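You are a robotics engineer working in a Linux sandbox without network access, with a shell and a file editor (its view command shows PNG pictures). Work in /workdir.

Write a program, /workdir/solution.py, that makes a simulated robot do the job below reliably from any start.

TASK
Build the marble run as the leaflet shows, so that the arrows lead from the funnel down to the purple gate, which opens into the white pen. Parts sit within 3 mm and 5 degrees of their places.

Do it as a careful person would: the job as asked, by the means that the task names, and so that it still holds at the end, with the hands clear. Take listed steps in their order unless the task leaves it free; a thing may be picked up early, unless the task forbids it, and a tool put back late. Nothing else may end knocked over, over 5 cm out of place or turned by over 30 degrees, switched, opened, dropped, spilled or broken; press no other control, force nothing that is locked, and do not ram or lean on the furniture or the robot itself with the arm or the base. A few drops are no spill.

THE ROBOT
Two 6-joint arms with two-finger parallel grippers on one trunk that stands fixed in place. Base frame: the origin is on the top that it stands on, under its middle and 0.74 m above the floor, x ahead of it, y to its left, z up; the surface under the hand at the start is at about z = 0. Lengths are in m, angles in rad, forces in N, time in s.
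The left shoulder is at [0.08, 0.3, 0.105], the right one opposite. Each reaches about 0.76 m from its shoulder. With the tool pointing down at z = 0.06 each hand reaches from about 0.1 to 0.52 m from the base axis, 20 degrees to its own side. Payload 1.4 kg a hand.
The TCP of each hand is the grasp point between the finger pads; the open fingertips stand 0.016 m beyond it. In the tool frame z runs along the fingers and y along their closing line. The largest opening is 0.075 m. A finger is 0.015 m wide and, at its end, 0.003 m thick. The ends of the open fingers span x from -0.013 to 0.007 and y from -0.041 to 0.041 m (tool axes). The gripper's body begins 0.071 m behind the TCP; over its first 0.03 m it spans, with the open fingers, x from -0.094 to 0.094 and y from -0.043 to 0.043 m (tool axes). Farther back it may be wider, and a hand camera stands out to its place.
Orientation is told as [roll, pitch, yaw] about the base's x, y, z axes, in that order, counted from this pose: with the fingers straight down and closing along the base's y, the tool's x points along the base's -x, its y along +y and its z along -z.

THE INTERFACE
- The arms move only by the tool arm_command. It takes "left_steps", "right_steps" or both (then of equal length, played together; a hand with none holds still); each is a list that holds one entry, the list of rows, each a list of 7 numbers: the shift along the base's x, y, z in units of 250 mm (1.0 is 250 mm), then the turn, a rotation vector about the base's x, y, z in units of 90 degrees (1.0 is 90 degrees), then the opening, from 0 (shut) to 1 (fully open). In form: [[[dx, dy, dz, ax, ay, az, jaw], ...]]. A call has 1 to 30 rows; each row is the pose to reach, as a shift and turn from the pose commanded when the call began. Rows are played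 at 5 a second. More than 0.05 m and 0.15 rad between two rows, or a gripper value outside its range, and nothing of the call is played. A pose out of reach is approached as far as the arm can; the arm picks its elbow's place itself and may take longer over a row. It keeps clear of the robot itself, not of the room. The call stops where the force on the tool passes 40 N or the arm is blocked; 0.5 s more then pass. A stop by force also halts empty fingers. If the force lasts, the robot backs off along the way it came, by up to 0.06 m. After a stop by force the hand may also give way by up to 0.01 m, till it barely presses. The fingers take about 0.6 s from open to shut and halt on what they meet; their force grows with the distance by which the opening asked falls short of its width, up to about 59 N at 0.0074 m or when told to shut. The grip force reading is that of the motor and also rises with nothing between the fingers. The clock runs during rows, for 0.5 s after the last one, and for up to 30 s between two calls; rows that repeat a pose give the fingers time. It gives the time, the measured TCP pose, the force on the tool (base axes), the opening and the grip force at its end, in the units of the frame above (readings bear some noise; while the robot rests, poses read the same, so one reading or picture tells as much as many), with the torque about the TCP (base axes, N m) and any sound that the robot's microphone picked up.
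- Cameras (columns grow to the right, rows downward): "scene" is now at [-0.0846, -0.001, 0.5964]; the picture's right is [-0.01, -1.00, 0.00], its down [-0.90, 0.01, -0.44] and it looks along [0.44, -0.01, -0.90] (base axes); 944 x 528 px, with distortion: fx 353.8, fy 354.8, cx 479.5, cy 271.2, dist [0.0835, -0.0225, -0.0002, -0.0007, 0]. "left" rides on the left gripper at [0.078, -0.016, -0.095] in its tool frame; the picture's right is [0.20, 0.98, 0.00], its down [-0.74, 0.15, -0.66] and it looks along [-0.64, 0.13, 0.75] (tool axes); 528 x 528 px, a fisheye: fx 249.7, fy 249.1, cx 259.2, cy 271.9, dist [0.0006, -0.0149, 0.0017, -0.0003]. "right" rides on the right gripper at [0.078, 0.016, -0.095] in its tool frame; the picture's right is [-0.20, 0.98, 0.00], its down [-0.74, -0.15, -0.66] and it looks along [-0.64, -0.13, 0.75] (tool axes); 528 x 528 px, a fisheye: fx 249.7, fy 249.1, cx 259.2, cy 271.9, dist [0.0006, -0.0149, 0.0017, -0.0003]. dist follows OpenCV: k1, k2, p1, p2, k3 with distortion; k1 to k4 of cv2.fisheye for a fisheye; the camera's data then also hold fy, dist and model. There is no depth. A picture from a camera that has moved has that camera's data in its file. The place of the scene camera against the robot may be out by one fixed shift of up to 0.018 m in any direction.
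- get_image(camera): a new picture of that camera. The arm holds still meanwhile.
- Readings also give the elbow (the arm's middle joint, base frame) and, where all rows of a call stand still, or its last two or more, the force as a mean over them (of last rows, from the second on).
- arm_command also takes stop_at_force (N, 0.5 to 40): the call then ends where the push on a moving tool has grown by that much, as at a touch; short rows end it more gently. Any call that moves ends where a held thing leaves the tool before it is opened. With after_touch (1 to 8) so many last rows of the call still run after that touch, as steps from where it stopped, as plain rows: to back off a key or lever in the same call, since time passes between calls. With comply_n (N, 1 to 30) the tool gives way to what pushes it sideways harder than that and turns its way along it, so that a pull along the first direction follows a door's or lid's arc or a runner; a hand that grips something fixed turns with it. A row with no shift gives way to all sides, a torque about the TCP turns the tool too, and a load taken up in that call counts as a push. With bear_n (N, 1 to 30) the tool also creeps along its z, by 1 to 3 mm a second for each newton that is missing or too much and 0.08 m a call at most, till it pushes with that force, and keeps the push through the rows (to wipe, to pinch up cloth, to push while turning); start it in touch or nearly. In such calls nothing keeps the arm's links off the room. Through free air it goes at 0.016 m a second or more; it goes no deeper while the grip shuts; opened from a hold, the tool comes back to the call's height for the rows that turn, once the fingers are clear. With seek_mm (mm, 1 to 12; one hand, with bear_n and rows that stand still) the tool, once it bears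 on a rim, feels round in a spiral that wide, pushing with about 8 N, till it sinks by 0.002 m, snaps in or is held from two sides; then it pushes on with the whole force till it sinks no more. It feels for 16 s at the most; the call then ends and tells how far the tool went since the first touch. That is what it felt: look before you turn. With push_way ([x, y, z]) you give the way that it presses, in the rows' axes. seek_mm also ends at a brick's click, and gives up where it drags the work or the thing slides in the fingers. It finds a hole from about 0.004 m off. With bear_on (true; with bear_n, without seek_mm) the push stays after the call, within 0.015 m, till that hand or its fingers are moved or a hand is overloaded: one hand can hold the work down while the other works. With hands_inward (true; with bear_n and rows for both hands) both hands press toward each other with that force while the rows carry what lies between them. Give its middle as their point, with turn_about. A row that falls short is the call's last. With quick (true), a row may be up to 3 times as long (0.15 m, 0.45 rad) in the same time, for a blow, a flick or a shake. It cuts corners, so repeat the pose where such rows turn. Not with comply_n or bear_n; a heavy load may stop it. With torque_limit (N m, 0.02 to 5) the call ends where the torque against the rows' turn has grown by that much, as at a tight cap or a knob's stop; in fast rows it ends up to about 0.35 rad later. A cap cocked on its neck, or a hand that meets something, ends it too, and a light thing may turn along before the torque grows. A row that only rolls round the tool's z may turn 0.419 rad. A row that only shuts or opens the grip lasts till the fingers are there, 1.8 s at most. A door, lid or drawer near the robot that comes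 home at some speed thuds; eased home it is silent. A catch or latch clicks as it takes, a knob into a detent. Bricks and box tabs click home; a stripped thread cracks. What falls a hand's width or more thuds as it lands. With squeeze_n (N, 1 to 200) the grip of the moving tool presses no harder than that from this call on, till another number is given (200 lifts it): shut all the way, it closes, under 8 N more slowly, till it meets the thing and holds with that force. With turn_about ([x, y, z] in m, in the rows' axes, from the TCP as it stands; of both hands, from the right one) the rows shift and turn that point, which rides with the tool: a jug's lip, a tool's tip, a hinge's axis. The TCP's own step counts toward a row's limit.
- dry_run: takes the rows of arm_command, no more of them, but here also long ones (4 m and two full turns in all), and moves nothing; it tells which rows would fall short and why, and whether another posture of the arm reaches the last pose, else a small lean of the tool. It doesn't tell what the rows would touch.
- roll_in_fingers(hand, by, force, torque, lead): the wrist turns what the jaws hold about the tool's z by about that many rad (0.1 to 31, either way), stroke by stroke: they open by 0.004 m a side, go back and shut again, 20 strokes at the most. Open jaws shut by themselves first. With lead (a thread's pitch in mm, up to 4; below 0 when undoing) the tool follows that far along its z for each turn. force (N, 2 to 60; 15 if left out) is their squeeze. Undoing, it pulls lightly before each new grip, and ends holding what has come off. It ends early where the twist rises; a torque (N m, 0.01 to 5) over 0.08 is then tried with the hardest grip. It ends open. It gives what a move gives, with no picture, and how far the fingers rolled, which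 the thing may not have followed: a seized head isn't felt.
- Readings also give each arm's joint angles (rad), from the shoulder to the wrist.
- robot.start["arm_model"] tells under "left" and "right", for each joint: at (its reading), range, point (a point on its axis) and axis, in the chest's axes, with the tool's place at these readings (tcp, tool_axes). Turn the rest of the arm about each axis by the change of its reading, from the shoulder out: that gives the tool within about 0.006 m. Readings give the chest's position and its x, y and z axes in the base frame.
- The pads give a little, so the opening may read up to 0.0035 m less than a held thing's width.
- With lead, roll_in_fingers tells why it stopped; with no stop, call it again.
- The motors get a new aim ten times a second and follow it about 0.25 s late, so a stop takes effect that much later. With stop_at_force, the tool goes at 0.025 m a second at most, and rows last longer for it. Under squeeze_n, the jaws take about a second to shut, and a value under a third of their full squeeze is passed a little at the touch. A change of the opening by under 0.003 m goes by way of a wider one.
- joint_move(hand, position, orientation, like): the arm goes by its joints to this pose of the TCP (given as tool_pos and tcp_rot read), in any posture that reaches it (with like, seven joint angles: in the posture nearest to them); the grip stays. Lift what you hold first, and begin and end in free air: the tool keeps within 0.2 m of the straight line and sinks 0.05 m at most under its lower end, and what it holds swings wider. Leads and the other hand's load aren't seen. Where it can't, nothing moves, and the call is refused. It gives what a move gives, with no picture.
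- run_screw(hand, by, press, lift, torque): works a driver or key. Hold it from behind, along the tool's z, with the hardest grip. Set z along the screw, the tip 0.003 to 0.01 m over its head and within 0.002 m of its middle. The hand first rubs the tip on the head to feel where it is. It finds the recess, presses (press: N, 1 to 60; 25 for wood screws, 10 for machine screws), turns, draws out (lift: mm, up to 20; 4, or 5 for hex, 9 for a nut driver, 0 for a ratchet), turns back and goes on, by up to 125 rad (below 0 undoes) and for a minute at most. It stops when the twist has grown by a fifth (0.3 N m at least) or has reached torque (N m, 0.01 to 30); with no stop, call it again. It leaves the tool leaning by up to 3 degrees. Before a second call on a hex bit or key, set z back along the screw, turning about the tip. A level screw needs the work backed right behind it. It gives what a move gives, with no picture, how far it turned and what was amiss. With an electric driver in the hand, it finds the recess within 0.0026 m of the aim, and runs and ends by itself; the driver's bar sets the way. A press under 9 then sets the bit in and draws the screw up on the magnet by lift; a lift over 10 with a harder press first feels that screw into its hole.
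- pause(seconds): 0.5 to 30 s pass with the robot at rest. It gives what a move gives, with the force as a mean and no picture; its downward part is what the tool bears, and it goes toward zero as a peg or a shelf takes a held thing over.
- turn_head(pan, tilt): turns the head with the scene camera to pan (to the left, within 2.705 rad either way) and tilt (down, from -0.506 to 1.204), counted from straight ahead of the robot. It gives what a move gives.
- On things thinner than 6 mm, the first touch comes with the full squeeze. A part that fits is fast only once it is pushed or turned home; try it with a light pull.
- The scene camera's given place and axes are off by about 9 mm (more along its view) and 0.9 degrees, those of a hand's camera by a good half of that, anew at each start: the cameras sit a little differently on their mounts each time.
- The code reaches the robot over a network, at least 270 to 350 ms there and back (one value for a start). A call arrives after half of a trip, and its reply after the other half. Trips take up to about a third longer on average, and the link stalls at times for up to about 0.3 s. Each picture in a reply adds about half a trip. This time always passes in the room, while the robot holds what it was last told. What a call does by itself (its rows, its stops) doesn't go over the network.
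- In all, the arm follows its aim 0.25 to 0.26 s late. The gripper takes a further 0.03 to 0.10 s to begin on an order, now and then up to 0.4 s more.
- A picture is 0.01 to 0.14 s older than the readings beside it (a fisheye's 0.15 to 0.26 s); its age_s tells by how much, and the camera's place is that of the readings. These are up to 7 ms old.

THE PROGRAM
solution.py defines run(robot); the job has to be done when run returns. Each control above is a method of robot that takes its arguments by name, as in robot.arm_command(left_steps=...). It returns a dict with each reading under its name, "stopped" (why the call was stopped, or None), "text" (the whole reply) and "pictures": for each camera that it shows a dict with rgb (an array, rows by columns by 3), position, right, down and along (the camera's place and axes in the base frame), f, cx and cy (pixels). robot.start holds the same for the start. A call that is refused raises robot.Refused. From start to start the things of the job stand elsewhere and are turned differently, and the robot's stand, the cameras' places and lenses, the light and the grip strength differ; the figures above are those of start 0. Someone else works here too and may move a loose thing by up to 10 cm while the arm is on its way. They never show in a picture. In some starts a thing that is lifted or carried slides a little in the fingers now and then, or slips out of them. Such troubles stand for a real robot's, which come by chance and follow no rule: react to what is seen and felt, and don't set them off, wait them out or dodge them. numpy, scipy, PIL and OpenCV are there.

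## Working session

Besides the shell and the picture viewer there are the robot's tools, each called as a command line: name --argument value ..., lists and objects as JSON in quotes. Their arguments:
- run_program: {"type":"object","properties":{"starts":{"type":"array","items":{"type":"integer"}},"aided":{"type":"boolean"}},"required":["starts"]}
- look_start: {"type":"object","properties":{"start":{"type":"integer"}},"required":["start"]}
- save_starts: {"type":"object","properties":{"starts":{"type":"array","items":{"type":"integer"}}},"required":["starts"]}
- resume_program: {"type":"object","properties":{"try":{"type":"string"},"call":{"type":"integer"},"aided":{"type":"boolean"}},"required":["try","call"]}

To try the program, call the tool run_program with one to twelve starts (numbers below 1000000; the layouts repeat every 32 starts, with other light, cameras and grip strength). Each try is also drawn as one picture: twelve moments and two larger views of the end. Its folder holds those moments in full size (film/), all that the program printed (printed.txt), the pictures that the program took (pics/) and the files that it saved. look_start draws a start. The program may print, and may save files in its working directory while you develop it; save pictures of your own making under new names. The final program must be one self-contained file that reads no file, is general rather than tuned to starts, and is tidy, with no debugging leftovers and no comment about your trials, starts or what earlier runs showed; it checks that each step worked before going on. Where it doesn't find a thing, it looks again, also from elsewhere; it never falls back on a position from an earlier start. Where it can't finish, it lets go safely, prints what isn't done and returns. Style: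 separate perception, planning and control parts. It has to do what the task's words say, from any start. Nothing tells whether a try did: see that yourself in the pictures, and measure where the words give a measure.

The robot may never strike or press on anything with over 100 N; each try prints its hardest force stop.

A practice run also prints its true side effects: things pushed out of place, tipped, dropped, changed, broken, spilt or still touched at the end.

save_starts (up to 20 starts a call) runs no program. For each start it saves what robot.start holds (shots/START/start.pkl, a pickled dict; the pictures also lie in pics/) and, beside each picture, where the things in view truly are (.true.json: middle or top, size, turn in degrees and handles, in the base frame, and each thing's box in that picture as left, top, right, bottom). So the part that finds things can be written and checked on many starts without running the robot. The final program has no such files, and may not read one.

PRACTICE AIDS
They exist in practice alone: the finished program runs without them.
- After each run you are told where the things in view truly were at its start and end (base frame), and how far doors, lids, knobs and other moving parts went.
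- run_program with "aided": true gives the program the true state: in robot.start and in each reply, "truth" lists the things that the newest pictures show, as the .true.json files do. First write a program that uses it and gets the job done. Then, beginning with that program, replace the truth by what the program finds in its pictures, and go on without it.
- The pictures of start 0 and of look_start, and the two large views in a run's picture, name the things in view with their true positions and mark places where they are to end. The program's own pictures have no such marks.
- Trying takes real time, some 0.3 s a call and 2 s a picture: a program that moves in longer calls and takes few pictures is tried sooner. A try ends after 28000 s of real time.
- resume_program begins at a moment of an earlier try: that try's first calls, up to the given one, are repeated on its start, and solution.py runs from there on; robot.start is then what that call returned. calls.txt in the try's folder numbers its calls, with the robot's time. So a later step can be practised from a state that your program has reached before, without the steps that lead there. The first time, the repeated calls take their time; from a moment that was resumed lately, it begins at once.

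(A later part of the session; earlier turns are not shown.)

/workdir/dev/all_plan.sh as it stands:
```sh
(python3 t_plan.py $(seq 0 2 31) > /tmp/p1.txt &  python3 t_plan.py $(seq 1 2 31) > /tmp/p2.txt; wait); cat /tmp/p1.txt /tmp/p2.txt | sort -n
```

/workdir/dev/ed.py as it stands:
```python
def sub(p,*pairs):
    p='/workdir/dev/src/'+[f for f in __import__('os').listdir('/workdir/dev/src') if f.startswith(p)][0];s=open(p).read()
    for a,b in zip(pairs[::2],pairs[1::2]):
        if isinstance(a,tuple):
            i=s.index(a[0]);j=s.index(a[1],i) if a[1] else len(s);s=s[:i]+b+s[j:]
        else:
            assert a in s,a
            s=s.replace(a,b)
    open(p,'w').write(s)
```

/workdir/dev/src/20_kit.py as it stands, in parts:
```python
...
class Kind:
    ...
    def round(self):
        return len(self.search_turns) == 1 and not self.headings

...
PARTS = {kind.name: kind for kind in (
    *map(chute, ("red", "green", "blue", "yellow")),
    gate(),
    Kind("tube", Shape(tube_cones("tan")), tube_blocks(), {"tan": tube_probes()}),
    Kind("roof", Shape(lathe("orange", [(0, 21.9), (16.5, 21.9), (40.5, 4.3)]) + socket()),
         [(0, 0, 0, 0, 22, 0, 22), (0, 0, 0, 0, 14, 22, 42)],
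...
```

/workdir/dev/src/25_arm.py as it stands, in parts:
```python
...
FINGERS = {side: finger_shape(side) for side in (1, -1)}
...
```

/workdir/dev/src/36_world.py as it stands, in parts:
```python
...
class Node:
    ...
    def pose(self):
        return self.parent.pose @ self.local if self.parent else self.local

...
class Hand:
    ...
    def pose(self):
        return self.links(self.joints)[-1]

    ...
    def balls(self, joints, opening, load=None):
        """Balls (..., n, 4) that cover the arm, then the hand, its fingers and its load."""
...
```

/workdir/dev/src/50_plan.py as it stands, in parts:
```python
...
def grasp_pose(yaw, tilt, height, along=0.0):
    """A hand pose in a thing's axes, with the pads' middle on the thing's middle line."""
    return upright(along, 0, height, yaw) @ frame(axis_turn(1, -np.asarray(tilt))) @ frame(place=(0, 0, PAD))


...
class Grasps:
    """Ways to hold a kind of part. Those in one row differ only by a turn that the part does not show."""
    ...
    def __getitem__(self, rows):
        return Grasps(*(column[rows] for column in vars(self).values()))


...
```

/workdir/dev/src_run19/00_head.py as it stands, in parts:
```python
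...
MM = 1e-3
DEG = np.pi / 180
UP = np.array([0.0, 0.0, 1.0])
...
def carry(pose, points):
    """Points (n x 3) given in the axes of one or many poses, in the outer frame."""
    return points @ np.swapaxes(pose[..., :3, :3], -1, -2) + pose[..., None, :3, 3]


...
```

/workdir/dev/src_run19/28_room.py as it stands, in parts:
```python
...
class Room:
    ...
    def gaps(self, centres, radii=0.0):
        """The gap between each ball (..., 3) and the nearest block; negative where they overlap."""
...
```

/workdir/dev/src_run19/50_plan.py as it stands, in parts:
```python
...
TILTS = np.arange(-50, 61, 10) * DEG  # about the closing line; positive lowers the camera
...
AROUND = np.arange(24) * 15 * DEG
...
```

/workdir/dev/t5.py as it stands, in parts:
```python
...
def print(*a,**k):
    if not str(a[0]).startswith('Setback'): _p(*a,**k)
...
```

```bash
cd /workdir/dev; cat src/60_control.py src/70_job.py; cat hook.py; cat t_plan.py
```

```text
# ======================================================================================
# Control
# ======================================================================================

class Setback(Exception):
    """A step did not go as planned; the job looks again and goes on from what it sees."""


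def miss(pose, goal):
    """How far a pose is from a goal, with a turn counted at the distance of a part's end."""
    step = pose_step(pose, goal)
    return np.hypot(length(step[:3]), 60 * MM * length(step[3:]))


class Arm:
    """Moves one arm, allowing for its soft and sticky joints."""
    STILL = 0.4e-3  # joint changes below this are not worth making

    def __init__(self, robot, hand):
        self.robot, self.hand = robot, hand
        self.readings = robot.start
        self.aimed = tool_pose(robot.start, hand.name)
        self.in_step = False  # whether aimed is exactly what the robot holds as its command
        self.opening = FULL_OPENING
        self.way = np.zeros(6)  # in which each joint moved last

    def _note(self, readings):
        self.readings = readings
        self.hand.moved_to(tool_pose(readings, self.hand.name))
        self.hand.width = readings[self.hand.name + "_grip_width"]

    def get_in_step(self):
        """In free air, makes the present pose the commanded one."""
        if not self.in_step:
            name = self.hand.name
            place, turn, joints = (list(self.readings[name + key]) for key in ("_tool_pos", "_tcp_rot", "_joint angles"))
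            self.aimed = tool_pose(self.readings, name)
            self._note(self.robot.joint_move(hand=name, position=place, orientation=turn, like=joints))
            self.in_step = True

    def _play(self, aims):
        """Plays poses as rows, with more in between where they lie too far apart."""
        poses = [self.aimed]
        for aim in aims:
            start, step = poses[-1], pose_step(poses[-1], aim)
            count = 1 + int(max(length(step[:3]) / 0.048, length(step[3:]) / 0.145))
            poses += [stepped(start, step * (i + 1) / count) for i in range(count)]
        for first in range(1, len(poses), 30):
            batch = poses[first:first + 30]
            rows = [[*(pose_step(self.aimed, pose) / np.repeat([0.25, np.pi / 2], 3)).tolist(), self.opening / FULL_OPENING]
                    for pose in batch]
            self._note(self.robot.arm_command(**{self.hand.name + "_steps": [rows]}))
            self.aimed = batch[-1]
            if self.readings["stopped"] or any(words in self.readings["text"] for words in ("out of reach", "would meet")):
                self.aimed, self.in_step = tool_pose(self.readings, self.hand.name), False
                self.way = np.zeros(6)
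                raise Setback(f"the {self.hand.name} arm stopped short: {self.readings['stopped'] or 'out of reach'}")

    def follow(self, path, push=np.zeros(3)):
        """Leads the arm along rows of joint readings; push is a force (base axes) to end with."""
        joints, aims = self.hand.joints, []
        for row in path:
            moving = np.abs(row - joints) > self.STILL
            self.way, joints = np.where(moving, np.sign(row - joints), self.way), np.where(moving, row, joints)
            aims.append(row + self.way * FRICTION_LAG)
        if push.any():
            links = self.hand.links(path[-1])
            give = joint_twists(links).T @ np.r_[push, np.cross(links[-1, :3, 3], push)] / STIFFNESS
            aims += [aims[-1] + share * give for share in (0.5, 1.0)]
        self._play(self.hand.read_pose(np.array(aims + aims[-1:])))

    def straight(self, *goals, stride=15 * MM, push=np.zeros(3)):
        """Takes the hand in straight lines through some true poses."""
        hand, poses = self.hand, []
        for start, goal in zip((hand.pose, *goals), goals):
            step, count = pose_step(start, goal), 1 + int(miss(start, goal) / stride)
            poses += [stepped(start, step * (i + 1) / count) for i in range(count)]
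        path = hand.solve(np.array(poses))
        if not (np.minimum(path - JOINT_LOW, JOINT_HIGH - path) > 0).all():
            raise Setback(f"the {hand.name} hand cannot go straight to its aim")
        self.follow(path + hand.slack - np.clip(hand.slack - (path - hand.joints), -BACKLASH, BACKLASH), push)

    def reach(self, goal, tolerance, tries=3):
        """Goes straight to a true pose, and again while it is not there."""
        for _ in range(tries):
            if miss(self.hand.pose, goal) > tolerance:
                self.straight(goal)

    def relax(self):
        """Takes the push off whatever the hand touches, without moving it."""
        self.way = np.zeros(6)
        self.follow([self.hand.joints])

    def set_opening(self, opening):
        if abs(opening - self.opening) > 3 * MM:
            self.opening = opening
            self._play([self.aimed])


# ======================================================================================
# The job
# ======================================================================================

HOVER = SPIGOT + 7 * MM
SEATING_PUSH = -6.0 * UP
SEAT_SEARCH = MM * np.array([(0, 0, 0), (0, 0, 0)] + circle(1.6, 0)[::2])
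GAP_TOLERANCE = 2.5 * MM
GATE_TOLERANCE = 2.5 * DEG
MAX_SETBACKS = 8

# Swing of each parked arm, then the head's pan and tilt; between them they show the whole table.
OUTLOOKS = ((0.0, 0.0, 1.0), (-0.5, 0.0, 1.0), (-0.5, 0.6, 1.0), (-0.5, -0.6, 1.0), (0.7, 0.0, 1.15))
SCOUTED = ((0.2, 0.05), (0.4, 0.0), (0.5, 0.25), (0.35, 0.5), (0.1, 0.5))  # x, and y to the hand's side


class Job:
    def __init__(self, robot):
        self.robot = robot
        self.world = World(robot.start)
        self.planner = Planner(self.world)
        self.arms = {hand: Arm(robot, hand) for hand in self.world.hands.values()}
        self.slots = [Slot(PARTS[name], storey, pegs) for storey, step in enumerate(DESIGN) for name, pegs in step]
        self.calibrated = set()
        self.head = None
        self.attempt = None  # hand and pose of the last hold that was aimed at
        self.way_out = None  # hand, opening and run that lead off the part that the fingers are at

    # ---- looking ----

    def picture(self, camera):
        return self.world.take_in(camera, self.robot.get_image(camera=camera)["pictures"][camera])

    def look(self, hand):
        return self.world.fit(self.picture(hand.name))

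    def scene(self, outlook):
        swing, *head = outlook
        for hand in self.arms:
            self.park(hand, swing * SIDE[hand.name])
        if head != self.head:
            self.robot.turn_head(pan=head[0], tilt=head[1])
            self.head = head
        return self.picture("scene")

    def forget(self, thing):
        self.world.things.remove(thing)
        for slot in self.slots:
            if slot.part is thing:
                slot.part = None

    def disbelieve(self, thing):
        self.world.mirages.append((thing.kind, thing.pose[:3, 3]))
        self.forget(thing)
        raise Setback(f"the {thing.kind.name} is not to be seen where it was")

    def survey(self):
        """Brings the belief up to date with the table, looking from elsewhere for what is missing."""
        world = self.world
        for outlook in OUTLOOKS:
            sight = self.scene(outlook)
            if not world.things:
                world.table_y = table_edges(sight.picture, inverse(sight.camera.pose))
            else:
                world.fit(sight)
            for thing in [thing for thing in world.things if sight.denies(thing) and thing.kind in PARTS.values()]:
                print(f"The {thing.kind.name} is no longer where it was.")
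                self.forget(thing)
            world.complete(sight)
            if not set(world.missing()) - {DISH}:
                break
        for hand in self.arms:
            self.park(hand)
        if not world.all_of(BOARD):
            raise Setback("the board is not to be seen")
        for hand in self.arms:
            self.scout(hand)

    def scout(self, hand):
        """While a part is missing, looks for it with a hand's camera."""
        for x, y in SCOUTED:
            if not set(self.world.missing()) & set(PARTS.values()):
                break
            self.calibrate(hand)
            if sight := self.look_at(hand, np.array([x, y * SIDE[hand.name], 0]), 0.15):
                self.world.complete(sight)
        self.park(hand)

    def look_at(self, hand, point, distance, shunned=()):
        """Takes a look with a hand's camera, if possible not from the shunned places; None if there is no view."""
        margin = (15 if hand in self.calibrated else 45) * MM
        joints = self.planner.vantage(hand, point, distance, margin, shunned)
        path = None if joints is None else self.planner.route(hand, joints, FULL_OPENING)
        if path is None:
            return None
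        self.arms[hand].set_opening(FULL_OPENING)
        self.arms[hand].follow(path)
        return self.look(hand)

    def calibrate(self, hand):
        """Learns where a hand truly is from a few looks at known things, before it comes near any."""
        if hand not in self.calibrated:
            parts = sorted((thing for thing in self.world.things if thing.kind in PARTS.values()),
                           key=lambda thing: length(thing.pose[:2, 3] - [0.32, 0.2 * SIDE[hand.name]]))
            earlier = []
            for thing in parts[:1] + [self.world.board] + parts[1:3]:
                self.look_at(hand, thing.pose[:3, 3], 0.1, earlier)
                earlier.append(hand.camera.pose[:3, 3])
            self.calibrated.add(hand)

    def inspect(self, hand, thing, turn_doubt):
        """Looks at a chute or the gate from near by until it is sure which way it points."""
        point, earlier = thing.pose[:3, 3] + 20 * MM * UP, []
        for _ in range(6):
            if thing.heading_known and thing.doubt[5] < turn_doubt:
                break
            behind_spout = [point - thing.pose[:3, 0] + UP] * (2 if thing.votes.any() and len(thing.kind.sockets) == 1 else 0)
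            thing.blur(NUDGE * (thing.parent is None))
            sight = self.look_at(hand, point, 0.06, earlier + behind_spout)
            if sight is None:
                break
            if sight.denies(thing):
                self.disbelieve(thing)
            earlier.append(hand.camera.pose[:3, 3])
            self.world.judge_heading(sight, thing)
            self.world.fit(sight)
        thing.heading_known = True

    # ---- moving ----

    def travel(self, hand, joints, load=None):
        path = self.planner.route(hand, joints, max(hand.width, self.arms[hand].opening), load)
        if path is None:
            raise Setback(f"no free way for the {hand.name} arm")
        self.arms[hand].follow(path)

    def park(self, hand, swing=0.0):
        parked = PARKED + [swing, 0, 0, 0, 0, 0]
        if np.abs(hand.joints - parked).max() > 0.05:
            self.travel(hand, parked)
        self.arms[hand].get_in_step()

    def unfold(self):
        """Raises both arms from their start, out of the scene camera's view."""
        for hand, arm in self.arms.items():
            arm.get_in_step()
            for goal in (np.r_[hand.joints[0], PARKED[1:]], PARKED):
                arm.follow(np.linspace(hand.joints, goal, 2 + int(np.abs(goal - hand.joints).max() / 0.08))[1:])

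    # ---- one carry ----

    def choose_hold(self, hand, thing, holds, width, on_tower):
        choice = self.planner.best_hold(hand, thing, holds, width, on_tower)
        if choice is None:
            raise Setback(f"the {hand.name} hand has no room at the {thing.kind.name}")
        self.attempt = hand, choice[0]
        return choice

    def take(self, move):
        hand, thing, arm = move.hand, move.thing, self.arms[move.hand]
        hold, way = self.choose_hold(hand, thing, (thing.pose @ move.grasp)[None], move.width, False)
        arm.set_opening(way.opening(move.width))
        self.travel(hand, hand.solve(way.entry(hold)))
        thing.blur(NUDGE)
        for _ in range(3):
            if not self.look(hand).confirms(thing):
                self.disbelieve(thing)
            hold = thing.pose @ move.grasp
            if miss(hand.pose, way.entry(hold)) < 6 * MM:
                break
            arm.reach(way.entry(hold), 2 * MM)
        arm.reach(way.entry(hold), 3 * MM, tries=2)
        self.way_out = hand, arm.opening, way
        arm.reach(hold, 1.5 * MM)
        if miss(hand.pose, hold) > 5 * MM:
            raise Setback(f"the fingers did not get around the {thing.kind.name}")
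        grasp = inverse(thing.pose) @ hand.pose
        arm.set_opening(0.0)
        if abs(hand.width - move.width + 1.5 * MM) > 3 * MM:
            raise Setback(f"the fingers did not close on the {thing.kind.name}")
        local, yaw_doubt = inverse(grasp), thing.doubt[5]
        local[1, 3] = inverse(move.grasp)[1, 3]
        thing.attach(hand, local, IN_HAND)
        thing.blur(np.r_[0, 0, 0, 0, 0, yaw_doubt * (not thing.kind.round)], local[:3, :3])
        self.way_out = None
        arm.straight(shifted(hand.pose, way.lift(False)))
        self.check_load(hand, thing)

    def check_load(self, hand, thing, doubt=1.0):
        """Sees how a part lies in the fingers now."""
        thing.blur(doubt * IN_HAND)
        sight = self.picture(hand.name)
        if hand.width < 10 * MM:
            raise Setback(f"the {thing.kind.name} has slipped out of the fingers")
        self.world.follow_slide(sight, thing)
        if not self.world.fit(sight).confirms(thing):
            raise Setback(f"the {thing.kind.name} is not in the fingers as it should be")

    def seat_of(self, slot):
        """The pose in which a part sits on the spigots below its slot, as they really stand."""
        pose = self.world.board.pose @ slot.on_board
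        if slot.storey == 0:
            return pose
        below = [next(other for other in self.slots if other.storey == slot.storey - 1 and peg in other.pegs)
                 for peg in slot.pegs]
        spigots = np.array([carry(other.part.pose, np.array([[other.kind.sockets[other.pegs.index(peg)], 0, STOREY]]))[0]
                            for peg, other in zip(slot.pegs, below)])
        run = spigots[-1] - spigots[0]
        return upright(*spigots.mean(0), np.arctan2(run[1], run[0]) if len(spigots) > 1 else yaw_of(pose))

    def bring(self, move):
        """Carries the held part over its goal; gives the turn of a round part there, and the way."""
        hand, thing, on_tower = move.hand, move.thing, move.slot is not None
        goal = self.seat_of(move.slot) if on_tower else move.goal
        turns = upright(0, 0, 0, (yaw_of(move.goal) - yaw_of(goal) + AROUND) if thing.kind.round else np.zeros(1))
        hold, way = self.choose_hold(hand, thing, goal @ turns @ inverse(thing.local), move.width, on_tower)
        turn = inverse(goal) @ hold @ thing.local
        self.travel(hand, hand.solve(shifted(hold, way.lift(on_tower))), thing)
        self.check_load(hand, thing)
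        return turn, way

    def put_down(self, move):
        hand, thing, arm = move.hand, move.thing, self.arms[move.hand]
        turn, way = self.bring(move)
        hold = move.goal @ turn @ inverse(thing.local)
        arm.reach(shifted(hold, 5 * MM * UP), 2 * MM)
        arm.straight(hold, stride=4 * MM, push=-3.0 * UP)
        self.let_go(move, way, upright(*thing.pose[:2, 3], 0, yaw_of(thing.pose)))
        if not self.look(hand).confirms(thing):
            raise Setback(f"the {thing.kind.name} did not stay where it was put")

    def lower_on(self, move, turn, aside):
        """One try at putting the held part on its spigots; gives how far aside it came down if it meets a rim."""
        hand, thing, slot, arm = move.hand, move.thing, move.slot, self.arms[move.hand]

        def hold(height, aside=0.0):
            return shifted(self.seat_of(slot) @ turn, aside + height * UP) @ inverse(thing.local)

        for _ in range(3):
            arm.straight(hold(HOVER), stride=5 * MM)
            self.check_load(hand, thing, 0.5)
            if miss(hand.pose, hold(HOVER)) < 4 * MM:
                break
        arm.straight(hold(SPIGOT + 1.5 * MM, aside), hold(2 * MM, aside), stride=2.2 * MM)
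        if self.gap_under(thing, slot) < 7 * MM:
            arm.straight(hold(0.0), stride=4 * MM, push=SEATING_PUSH)
        arm.relax()
        thing.blur(0.7 * IN_HAND)
        self.look(hand)
        if self.gap_under(thing, slot) < 4.5 * MM:
            return None
        astray = (thing.pose[:3, 3] - self.seat_of(slot)[:3, 3] - aside) * [1, 1, 0]
        arm.straight(shifted(hand.pose, (hold(HOVER + 8 * MM) - hand.pose)[2, 3] * UP), stride=6 * MM)
        return astray

    def seat(self, move):
        turn, way = self.bring(move)
        trim = np.zeros(3)
        for aside in SEAT_SEARCH:
            astray = self.lower_on(move, turn, aside + trim)
            if astray is None:
                break
            trim = np.clip(0.5 * (trim - astray), -1.5 * MM, 1.5 * MM)
        else:
            raise Setback(f"the {move.thing.kind.name} would not go on to its spigot")
        self.let_go(move, way, self.settled(move.thing, move.slot))
        self.check_seat(move.hand, move.thing, move.slot)

    def gap_under(self, thing, slot):
        sockets = np.array([[x, 0, 0] for x in thing.kind.sockets])
        return (carry(thing.pose, sockets) - carry(self.seat_of(slot), sockets))[:, 2].max()

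    def settled(self, thing, slot):
        """The pose of a part that sits fully on its spigots; on a single one it may have any turn."""
        seat = self.seat_of(slot)
        return seat if len(slot.pegs) == 2 else upright(*seat[:3, 3], yaw_of(thing.pose))

    def let_go(self, move, way, pose):
        hand, arm = move.hand, self.arms[move.hand]
        arm.relax()
        move.thing.attach(None, pose, 1.5 * NUDGE)
        self.way_out = hand, way.opening(move.width), way
        self.back_off()

    def back_off(self):
        (hand, opening, way), self.way_out = self.way_out, None
        self.arms[hand].set_opening(opening)
        self.arms[hand].straight(way.entry(hand.pose))

    def check_seat(self, hand, thing, slot):
        """Measures how a part sits that has been let go; unless it sits right, it stays a loose one."""
        board, turnable = self.world.board, bool(thing.kind.headings) and len(slot.pegs) == 1

        def attach(sigma):
            thing.attach(board, inverse(board.pose) @ self.settled(thing, slot), sigma)

        try:
            attach(spread((0.7, 0.7, 2.0), (1.0, 1.0, 3.0 if turnable else 0.3)))
            board.blur(spread((0.5, 0.5, 0), (0, 0, 0.2)))
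            if self.look(hand).denies(thing):
                raise Setback(f"the {thing.kind.name} did not stay in its place")
            if self.gap_under(thing, slot) > GAP_TOLERANCE:
                raise Setback(f"the {thing.kind.name} does not sit down fully")
            if turnable:
                self.inspect(hand, thing, 0.8 * DEG)
                if abs(wrap(yaw_of(thing.pose) - yaw_of(board.pose @ slot.on_board))) > GATE_TOLERANCE:
                    raise Setback(f"the {thing.kind.name} is not turned right")
        except Setback:
            thing.attach(None, thing.pose, spread(1.0, 0.7))
            raise
        attach(spread(0.3, (0.3, 0.3, 1.0 if turnable else 0.15)))
        slot.part = thing

    def withdraw(self):
        """Gets both hands empty and away from the work, whatever they were doing."""
        if self.way_out:
            self.back_off()
        for thing in [thing for thing in self.world.things if isinstance(thing.parent, Hand)]:
            hand = thing.parent
            if hand.width < 10 * MM:
                self.forget(thing)
            else:
                self.put_down(self.planner.unloading(hand, thing))
        for hand in self.arms:
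            self.park(hand)

    # ---- the whole ----

    def open_slots(self):
        """The unfilled slots of the lowest storey that has any."""
        empty = [slot for slot in self.slots if slot.part is None]
        return [slot for slot in empty if slot.storey == empty[0].storey]

    def advance(self, slots):
        for thing in [thing for slot in slots for thing in self.world.all_of(slot.kind) if not thing.heading_known]:
            hand = min(self.arms, key=lambda hand: abs(length(thing.pose[:3, 3] - ARM_FOOT[hand.name]) - 0.3))
            self.calibrate(hand)
            return self.inspect(hand, thing, 3.0 * DEG)
        move = self.planner.next_move(slots)
        if move is None:
            raise Setback("no way to go on with the " + ", ".join(map(str, slots)))
        if move.hand not in self.calibrated:
            return self.calibrate(move.hand)
        self.take(move)
        if move.slot:
            self.seat(move)
        else:
            self.put_down(move)

    def run(self):
        self.unfold()
        setbacks = 0
        while setbacks < MAX_SETBACKS:
            try:
                self.withdraw()
                self.survey()
                if not self.open_slots():
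                    return print("The marble run is built.")
                self.advance(self.open_slots())
            except (Setback, self.robot.Refused) as setback:
                print(f"Setback: {setback}.")
                self.planner.failures += [self.attempt] if self.attempt else []
                setbacks += 1
            self.attempt = None
        print("Not done:", ", ".join(str(slot) for slot in self.slots if slot.part is None))


def run(robot):
    Job(robot).run()


# ---- development hook ----
import pickle as _pk, time as _tm, traceback as _tb
_run=run
class _Rec:
    def __init__(s,r): s._r=r;s.start=r.start;s.Refused=r.Refused;s._f=open('log.pkl','wb');s._n=0;s._put('start',{},r.start)
    def _put(s,name,k,out):
        o=dict(out)
        if 'pictures' in o: o['pictures']={c:{a:b for a,b in p.items() if a!='rgb'} for c,p in o['pictures'].items()}
        _pk.dump((name,k,o),s._f);s._f.flush()
    def __getattr__(s,name):
        def call(**k):
            try: out=getattr(s._r,name)(**k)
            except s.Refused as e: s._put(name,k,{'refused':str(e)});raise
            s._put(name,k,out);return out
        return call
def run(robot):
    try: _run(_Rec(robot))
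    except Exception: print(_tb.format_exc()[-900:])
    print('cpu',round(_tm.process_time()))
from lib import *
RIGHT={0:-.62,1:-.4,2:-.68,3:-.84,4:-.4,5:-.68,6:-.78,7:-.72,8:-.7,9:-.5,10:-.54,11:-.97,12:-.79,13:-.62,14:-.68,15:-.55,16:-.91,17:-.82,18:-.56,19:-.8,20:-.39,21:-.58,22:-.8,23:-.78,24:-.72,25:-.9,26:-.9,27:-.75,28:-.61,29:-.81,30:-.67,31:-.62}
for s in map(int,[a for a in sys.argv[1:] if a[0]!='-']):
    st=pickle.load(open(f'/workdir/shots/{s}/start.pkl','rb'));w=World(st);w.table_y=(RIGHT[s],RIGHT[s]+1.33);t0=time.time()
    w.things=[Thing(w.belief,NAMES[t['name']],truth_pose(t),w.cameras['left']) for t in truth(s) if t['name'] in NAMES]
    if not w.all_of(LEAFLET): w.things.append(Thing(w.belief,LEAFLET,upright(.525,RIGHT[s]+.67,0,-np.pi/2),w.cameras['left']))
    if s==24: w.things.append(Thing(w.belief,PARTS['tube'],upright(.138,-.374),w.cameras['left']))
    p=Planner(w);log=[];rows=0
    for h in w.hands.values(): h.joints=PARKED.copy()
    for k,step in enumerate(DESIGN):
        slots=[Slot(PARTS[n],k,pegs) for n,pegs in step]
        if '-w' in sys.argv and k and m is None: break
        while slots:
            m=p.next_move(slots)
            if m is None and '-w' in sys.argv:
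                for sl in slots:
                    for t in [t for t in w.all_of(sl.kind) if t.parent is None]:
                        g,G,take,leave=p._ends(t,sl,.8)
                        print(s,sl,'at',t.pose[:2,3],round(yaw_of(t.pose)/DEG),'goal',G[:3,3],round(yaw_of(G)/DEG),'table',w.table_y,'take',take.min((1,2)),'slot',leave.min((1,2)))
                print('  board',w.board.pose[:2,3],round(yaw_of(w.board.pose)/DEG),'leaflet',w.all_of(LEAFLET)[0].pose[:2,3],[(t.kind.name[:3],t.pose[:2,3].round(2).tolist()) for t in w.things if t.parent is None and t.kind in p.grasps])
                break
            if m is None:
                log.append('FAIL:'+str(slots[0]));sl=slots.pop(0);c=[t for t in w.all_of(sl.kind) if t.parent is None]
                if c: c[0].attach(w.board,sl.on_board,np.zeros(6))
                continue
            h,t=m.hand,m.thing;hold=t.pose@m.grasp;tilt=np.arctan2(m.grasp[2,0],m.grasp[2,2])/DEG
            if m.goal is None:
                P=t.pose;h.width=m.width;t.attach(h,inverse(m.grasp),np.zeros(6));m.goal=p.unloading(h,t).goal;t.attach(None,P,np.zeros(6));log.append('clear')
            _,way=p.best_hold(h,t,hold[None],m.width,False);leave=m.goal@m.grasp;_,way2=p.best_hold(h,t,leave[None],m.width,m.slot is not None)
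            r=p.route(h,h.solve(way.entry(hold)),way.opening(m.width));bad='!a' if r is None else '';rows+=len(r) if r is not None else 0
            h.joints=h.solve(shifted(hold,way.lift(False)));t.attach(h,inverse(m.grasp),np.zeros(6))
            r=p.route(h,h.solve(shifted(leave,way2.lift(m.slot is not None))),m.width,t);bad+='!b' if r is None else '';rows+=len(r) if r is not None else 0
            h.joints=h.solve(way2.entry(leave));bad+='' if way is way2 is WAYS[0] else 'w%d%d'%(WAYS.index(way),WAYS.index(way2));bad+='T' if abs(m.grasp[2,3]-PAD*m.grasp[2,2]-t.kind.grip_height)>.001 else ''
            if m.slot in slots: t.attach(w.board,m.slot.on_board,np.zeros(6));slots.remove(m.slot)
            else: t.attach(None,m.goal,np.zeros(6))
            if p.route(h,PARKED,way2.opening(m.width)) is None: bad+='!c'
            log.append(f"{t.kind.name[:2]}{h.name[0].upper()}{tilt:.0f}{'' if t.parent else '^' if m.slot else '>'}{'' if m.cost<4 else '(%.0f)'%m.cost}{bad}")
            if len(log)>40: slots=[]
    print(s,' '.join(log),rows,round(time.time()-t0),flush=True)
```

```bash
cd /workdir/dev; python3 - <<'E'
from ed import sub
sub('20','    top_grip_height: float = 49.5 * MM\n','    top_grip_floor: float = 39.3 * MM  # how far down the fingertips go in a grasp at the very top\n',
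 'top_grip_height=19 * MM','top_grip_floor=9 * MM','top_grip_height=43 * MM','top_grip_floor=33 * MM')
sub('50','''        rows += [(grasp_pose(yaws, tilt, kind.top_grip_height, along), kind.top_grip_width, 3.0, True, tilt)
                 for yaws in ([AROUND] if kind.round else AROUND[:, None]) for along in kind.sockets for tilt in TILTS]
''','''        rows += [(grasp_pose(yaws, tilt, kind.top_grip_floor + tip_depth(tilt), along), kind.top_grip_width, 3.0, True, tilt)
                 for yaws in ([AROUND] if kind.round else AROUND[:, None]) for along in kind.sockets
                 for tilt in (*TILTS, *FLAT_TILTS[:3])]
''',
'''@dataclass(frozen=True)
class Way:''','''def tip_depth(tilt):
    """How far the fingertips' lower corner lies under the pads' middle."""
    return 9.8 * MM * np.cos(tilt) + 6.2 * MM * abs(np.sin(tilt))


@dataclass(frozen=True)
class Way:''',
('        skin = np.concatenate([FINGERS[side].points[::2]','    def __getitem__(self, rows)'),
'''        skin = carry(pose, np.concatenate([FINGERS[side].points[::2] + [0, side * (width / 2 + MM), 0] for side in (1, -1)]))
        skin = np.concatenate([skin + error * np.cross(pose[:3, 1], UP) - 1.5 * MM * UP for error in (-5 * MM, 5 * MM)])
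        return part.gaps(carry(pose, balls[:, :3]), balls[:, 3]).min() > 5 * MM and part.gaps(skin).min() > -MM / 2

''')
E
cat lib.py; cat > /tmp/g.py <<'E'
from lib import *
for k in PARTS.values():
    g=Grasps.of(k);t=np.round(np.arctan2(-(g.poses[:,0,:3,2]*np.cross(g.poses[:,0,:3,1],UP)).sum(1),g.poses[:,0,2,2])/DEG).astype(int)
    print(k.name,g.poses.shape,'firm',sorted(Counter(t[~g.makeshift].tolist()).items()),'top',sorted(Counter(t[g.makeshift].tolist()).items()))
E
cp /tmp/g.py tg.py; python3 tg.py
```

```text
import sys,json,pickle,time,glob,os;sys.path.insert(0,'/workdir/dev')
os.environ.setdefault('OPENBLAS_NUM_THREADS','1')
for _f in sorted(glob.glob('/workdir/dev/src/*.py')): exec(compile(open(_f).read(),_f,'exec'))
np.set_printoptions(precision=2,suppress=True,linewidth=170)
from lay import truth
NAMES={'marble run board':BOARD,'marble run leaflet':LEAFLET,'purple gate':PARTS['gate'],'tower tube':PARTS['tube'],'tower roof':PARTS['roof'],'marble funnel':PARTS['funnel'],**{k:v for k,v in PARTS.items() if 'chute' in k}}
def truth_pose(t):
    T=upright(t['centre'][0],t['centre'][1],t['foot_top_z'][0],t['yaw']*DEG)
    if 'leaflet' in t['name']: return T@upright(0,-.0965)
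    return T@upright(-.0035,0) if t['name']=='purple gate' else T
def draw(world,sight,scale=2,things=None):
    pic=sight.picture;bodies=world.bodies(sight.camera);B=outline(pic,bodies,range(len(bodies)-pic.fisheye));X=B.seen_from([b[1] for b in bodies]);px=pic.project(X)
    im=cv2.resize(np.clip(pic.rgb[...,::-1]*170,0,255).astype(np.uint8),None,fx=scale,fy=scale,interpolation=cv2.INTER_CUBIC)
    if len(B):
      off,q=find_edges(pic,B,px,np.full(len(B),3.))
      for p,o,w in zip(px,off,q): cv2.circle(im,tuple(((p+.5)*scale*16-8).astype(int).tolist()),int(5*scale),(0,255,0) if w>.25 and abs(o)<1.5 else (255,0,255),-1,cv2.LINE_AA,4)
    return np.ascontiguousarray(im[::-1,::-1]) if pic.fisheye else im
red chute (728, 1, 4, 4) firm [(-170, 6), (-160, 6), (-150, 4), (-140, 4), (-130, 2), (-120, 2), (-10, 4), (0, 6), (10, 6), (20, 6), (30, 4), (40, 4), (45, 2), (50, 2), (170, 4), (180, 6)] top [(-50, 38), (-40, 42), (-30, 44), (-20, 48), (-10, 48), (0, 48), (10, 48), (20, 48), (30, 48), (40, 42), (50, 42), (60, 42), (70, 42), (80, 42), (90, 38)]
green chute (728, 1, 4, 4) firm [(-170, 6), (-160, 6), (-150, 4), (-140, 4), (-130, 2), (-120, 2), (-10, 4), (0, 6), (10, 6), (20, 6), (30, 4), (40, 4), (45, 2), (50, 2), (170, 4), (180, 6)] top [(-50, 38), (-40, 42), (-30, 44), (-20, 48), (-10, 48), (0, 48), (10, 48), (20, 48), (30, 48), (40, 42), (50, 42), (60, 42), (70, 42), (80, 42), (90, 38)]
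blue chute (728, 1, 4, 4) firm [(-170, 6), (-160, 6), (-150, 4), (-140, 4), (-130, 2), (-120, 2), (-10, 4), (0, 6), (10, 6), (20, 6), (30, 4), (40, 4), (45, 2), (50, 2), (170, 4), (180, 6)] top [(-50, 38), (-40, 42), (-30, 44), (-20, 48), (-10, 48), (0, 48), (10, 48), (20, 48), (30, 48), (40, 42), (50, 42), (60, 42), (70, 42), (80, 42), (90, 38)]
yellow chute (728, 1, 4, 4) firm [(-170, 6), (-160, 6), (-150, 4), (-140, 4), (-130, 2), (-120, 2), (-10, 4), (0, 6), (10, 6), (20, 6), (30, 4), (40, 4), (45, 2), (50, 2), (170, 4), (180, 6)] top [(-50, 38), (-40, 42), (-30, 44), (-20, 48), (-10, 48), (0, 48), (10, 48), (20, 48), (30, 48), (40, 42), (50, 42), (60, 42), (70, 42), (80, 42), (90, 38)]
gate (604, 1, 4, 4) firm [(-170, 8), (-160, 6), (-150, 6), (-140, 6), (-130, 6), (-120, 6), (-110, 6), (-100, 6), (-90, 8), (-80, 6), (-70, 6), (-60, 6), (-50, 6), (-40, 6), (-30, 6), (-20, 8), (-10, 8), (0, 8), (10, 8), (20, 8), (30, 6), (40, 6), (45, 6), (50, 6), (60, 6), (70, 6), (80, 6), (90, 8), (100, 6), (110, 6), (120, 6), (130, 6), (140, 6), (150, 6), (160, 8), (170, 8), (180, 8)] top [(-50, 24), (-40, 24), (-30, 24), (-20, 24), (-10, 24), (0, 24), (10, 24), (20, 24), (30, 24), (40, 24), (50, 24), (60, 24), (70, 24), (80, 24), (90, 24)]
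tube (52, 24, 4, 4) firm [(-170, 1), (-160, 1), (-150, 1), (-140, 1), (-130, 1), (-120, 1), (-110, 1), (-100, 1), (-90, 1), (-80, 1), (-70, 1), (-60, 1), (-50, 1), (-40, 1), (-30, 1), (-20, 1), (-10, 1), (0, 1), (10, 1), (20, 1), (30, 1), (40, 1), (45, 1), (50, 1), (60, 1), (70, 1), (80, 1), (90, 1), (100, 1), (110, 1), (120, 1), (130, 1), (140, 1), (150, 1), (160, 1), (170, 1), (180, 1)] top [(-50, 1), (-40, 1), (-30, 1), (-20, 1), (-10, 1), (0, 1), (10, 1), (20, 1), (30, 1), (40, 1), (50, 1), (60, 1), (70, 1), (80, 1), (90, 1)]
roof (52, 24, 4, 4) firm [(-170, 1), (-160, 1), (-150, 1), (-140, 1), (-130, 1), (-120, 1), (-110, 1), (-100, 1), (-90, 1), (-80, 1), (-70, 1), (-60, 1), (-50, 1), (-40, 1), (-30, 1), (-20, 1), (-10, 1), (0, 1), (10, 1), (20, 1), (30, 1), (40, 1), (45, 1), (50, 1), (60, 1), (70, 1), (80, 1), (90, 1), (100, 1), (110, 1), (120, 1), (130, 1), (140, 1), (150, 1), (160, 1), (170, 1), (180, 1)] top [(-50, 1), (-40, 1), (-30, 1), (-20, 1), (-10, 1), (0, 1), (10, 1), (20, 1), (30, 1), (40, 1), (50, 1), (60, 1), (70, 1), (80, 1), (90, 1)]
funnel (52, 24, 4, 4) firm [(-170, 1), (-160, 1), (-150, 1), (-140, 1), (-130, 1), (-120, 1), (-110, 1), (-100, 1), (-90, 1), (-80, 1), (-70, 1), (-60, 1), (-50, 1), (-40, 1), (-30, 1), (-20, 1), (-10, 1), (0, 1), (10, 1), (20, 1), (30, 1), (40, 1), (45, 1), (50, 1), (60, 1), (70, 1), (80, 1), (90, 1), (100, 1), (110, 1), (120, 1), (130, 1), (140, 1), (150, 1), (160, 1), (170, 1), (180, 1)] top [(-50, 1), (-40, 1), (-30, 1), (-20, 1), (-10, 1), (0, 1), (10, 1), (20, 1), (30, 1), (40, 1), (50, 1), (60, 1), (70, 1), (80, 1), (90, 1)]
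```

```bash
cd /workdir/dev; sed -i 's/tilt=np.arctan2(m.grasp\[2,0\],m.grasp\[2,2\])\/DEG/tilt=np.arctan2(m.grasp[2,0],m.grasp[2,2])\/DEG/' t_plan.py; time bash all_plan.sh 2>&1 | cut -c1-330
```

```text
Still running in the background as job /tmp/bash_jobs.1000/9c7ef0f7457b (pid 6165).
```

```bash
cat /tmp/bash_jobs.1000/9c7ef0f7457b/stdout; cat /tmp/bash_jobs.1000/9c7ef0f7457b/stderr | tail
```

```text
0 tuR20 tuL20 gaL10(5) tuL20 blR-10w01 tuL20 grL40w10 tuR40 yeR10> yeR40 tuL40 reL30 roL40 fuR45 roR0> roL40 533 47
1 tuL10 tuL10 gaL10 tuL10 blL10 tuL20 grL30>(8) grL0w01 tuL30 yeL20w10 tuR10> tuL30 reL10>(4) reL30 roL40 roL40 fuL10> fuL40 625 57
2 tuR10 tuL10 gaR0 tuR20 blR10 tuL20 grL20w01 tuL-20w01 yeR10> yeL40 reL30w01 tuL50>(11)T tuR30 fuR45 roL40 roR40 566 41
3 tuR0 tuR10 gaR10 tuR10 blR-10 tuR20 grL10> grR30 tuL30 yeR30 tuR45 reR20>(5) reL45 fuR40 roR40 roL10>(4) roR40 606 44
4 gaL0 tuL10 tuL10 tuL10 blL10 tuL30 grL10(6)w11 tuL30 yeL20>(5) yeL30 tuR20> tuL30 reL0>(4) reL30 fuL40 roL40 roL40 631 49
5 tuR0 tuR0 gaR0 tuL20 blR10 tuL20 grL30(4)w01 tuL30 yeL40 tuR30 reL40 roR40 roL40 fuR50 458 21
6 gaR10 tuR10 tuR20 tuR20 blR20 tuR20 grL30>(7)T grR30 yeR30 tuR30 tuL40 reL40 fuR40 roR40 roR40 493 28
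7 gaR10 tuR10 tuL20 tuL20 blR20 tuR20 grL40 tuR30 yeR30 reL40 tuL40 fuR40 roR40 roL40w10 461 20
8 tuL10 tuR10 gaR0(4) tuL20 blR30 tuL20 grR30 yeR30 tuL45 reL10>(4) reL40 tuR40>(10)T tuL30 fuR40 roL40 roL40 547 56
9 tuL0 tuL0 gaR10> gaL10 tuR20 blR10> blL10 tuL20 grL30 tuL40 yeL10> yeR40 tuL30 reL30 roL40 roL40 fuR20>(5) fuL50 582 68
10 tuL10 tuL10 gaR30 tuL10 blL30 tuL20 grL-10w01 tuR40 yeL20(5)w11 reL30 tuL-20>(5) tuL30 roL40 fuR50 roR40 520 39
11 tuR10 tuR10 gaR-20>(10)w10T gaR0 tuR20 blR10 tuR30 grL30>(6) grR-10w01 tuR20 yeR10> yeR30 reL10> reR30 tuR45w10 fuR40 roR40 roR40 625 44
12 tuR0 tuR10 gaR0 tuL20 blR10 tuR20 grL10> grR30 tuL30 yeR30w01 tuR40 reL10> reR30 fuR40 roL40 roR40 505 32
13 tuL10 tuR20 gaR30 tuL20 blL40 tuL20 grL10>(7)T grL30 tuR40 yeR0> yeR40 tuL30 reL30 roL40 roR40 fuR45 532 36
14 tuR0 tuL20 gaR0>(8)T gaR10 tuR20 blR10 tuL20 grL40 tuL30 yeR20> yeL30 tuR30 reL40w01 fuR45 roR40 roL40 540 34
15 gaL10 tuL0 tuL10 tuL20 blR40 grL30 tuL10 tuR40 yeL30w10 tuL0> tuL30 reL10>(7) reR45(4)w01 roL40 fuR50 roR10> roL40 565 65
16 tuR0 tuR10 gaR0 tuR20 blR10 tuR30 grL10> grR20 tuL40 yeR40>(9)T yeL45 tuL45 reL10>(6) reR40w01 fuR40 roR40 roL40w01 587 41
17 gaR0 tuR10 tuR10 tuR20 blR10 tuR20 grL-10>(7) grL40 tuR30 yeR10>(7)T yeR30 tuR40 reR40 fuR40 roR40 roL40w01 508 27
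18 gaR20 tuL10 tuL10 tuL20 blL40 tuL20 grL30>(5) grR40 tuL30 yeR45 tuL30 reL30 fuL45 roL40 roR40 518 27
19 tuR10 tuR20 gaR50>(8)T gaR10 tuR20 blR20 tuR30 grL10>(4) grR40 yeR20 tuR-30(4) tuL45 reL10>(6) reR40w01 fuR40 roR40 roR40 555 39
20 gaL0 tuL10 tuL10 tuL20 blR30> blL10 tuL20 grL10>(4) grR40 tuL30w01 yeR10>(6) yeL30w01 tuL40 reL10>(6) reL40w01 roR45 fuL45w01 roL40(5)!a!bw10 554 49
21 tuL10 tuL10 gaR10(5)w20 tuR20 blR20 tuL20 grL0w01 tuR20 yeR10> yeL30 tuL40 reL20w01 fuR40 roL40 roR40 503 27
22 gaR0 tuR0 tuL20 tuR20 blR10> blL20 tuR20 grL20> grR20 tuR30 yeR0> yeL30 tuR40 reL40 roL40 roR40 fuR50 544 34
23 tuR0 tuR10 gaR10>(4) gaR10 tuR20 blR10 tuR30 grL30> grR20 tuR20 yeR10>(13) yeR30(10)T tuL10> tuR30 reL10> reR40 fuR40 roR40 roR40 602 64
24 tuL10 tuL10 gaR20 tuL20 blR-10> blL20 tuR20 grL30> grR20 yeR40(5)w01 tuL-30(6)w10 reL30w01 tuR-40(10)w11 fuR40 roR40 roL40 540 84
25 gaR0 tuR0 tuR10 tuR20 blR10 tuR20 grL40 tuR30 yeR20 tuR30 reR50(14)w01T fuR40 roR40 roL40w01 494 27
26 gaR0 tuR10 tuR10 tuR20 blR10 tuR30 grL20>(7) grR30(4)w01 yeR20 tuL10> tuR30 reL10> reR40 tuR50(7)w10 fuR40 roR40 roL0> roR40 558 60
27 tuR0 tuR10 gaR-20>(6)w10 gaL20 tuR20 blR10> blR10 tuL30 grR40 tuR30 yeR30>(7)w10 yeL40 tuR45 reR20w01 fuR45 roR40 roL0> roR40 611 44
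28 tuL10 tuL20 gaL30 tuL20 blL45 tuL20 grL10> grR40 tuL30 yeR10> yeL30 tuR10> tuL30 reL0> reL30 fuR45 roR40 roL0>(4) roL40 611 95
29 gaR10 tuR0 tuR10 tuR20 blR10 tuR20 grR40 tuL30 yeR10> yeL30 tuR45 reL40 roR40 fuR50 roL20>(4) roR40 502 37
30 gaR10 tuR10 tuL10 tuL20 blR10 tuL20 grL30 tuR40 yeR20 reL40 tuL30(5)w10 roL40 fuR40 roR40 465 20
31 gaR10 tuL10 tuR20 tuL20 blR-10w01 tuR20 grL30w01 tuL40 yeR10>(7)w10 yeR40 reL10> reL30 tuL-10>(4) tuL30 fuR45 roL40 roL40 608 56

real	12m15.005s
user	22m59.285s
sys	0m14.910s
```

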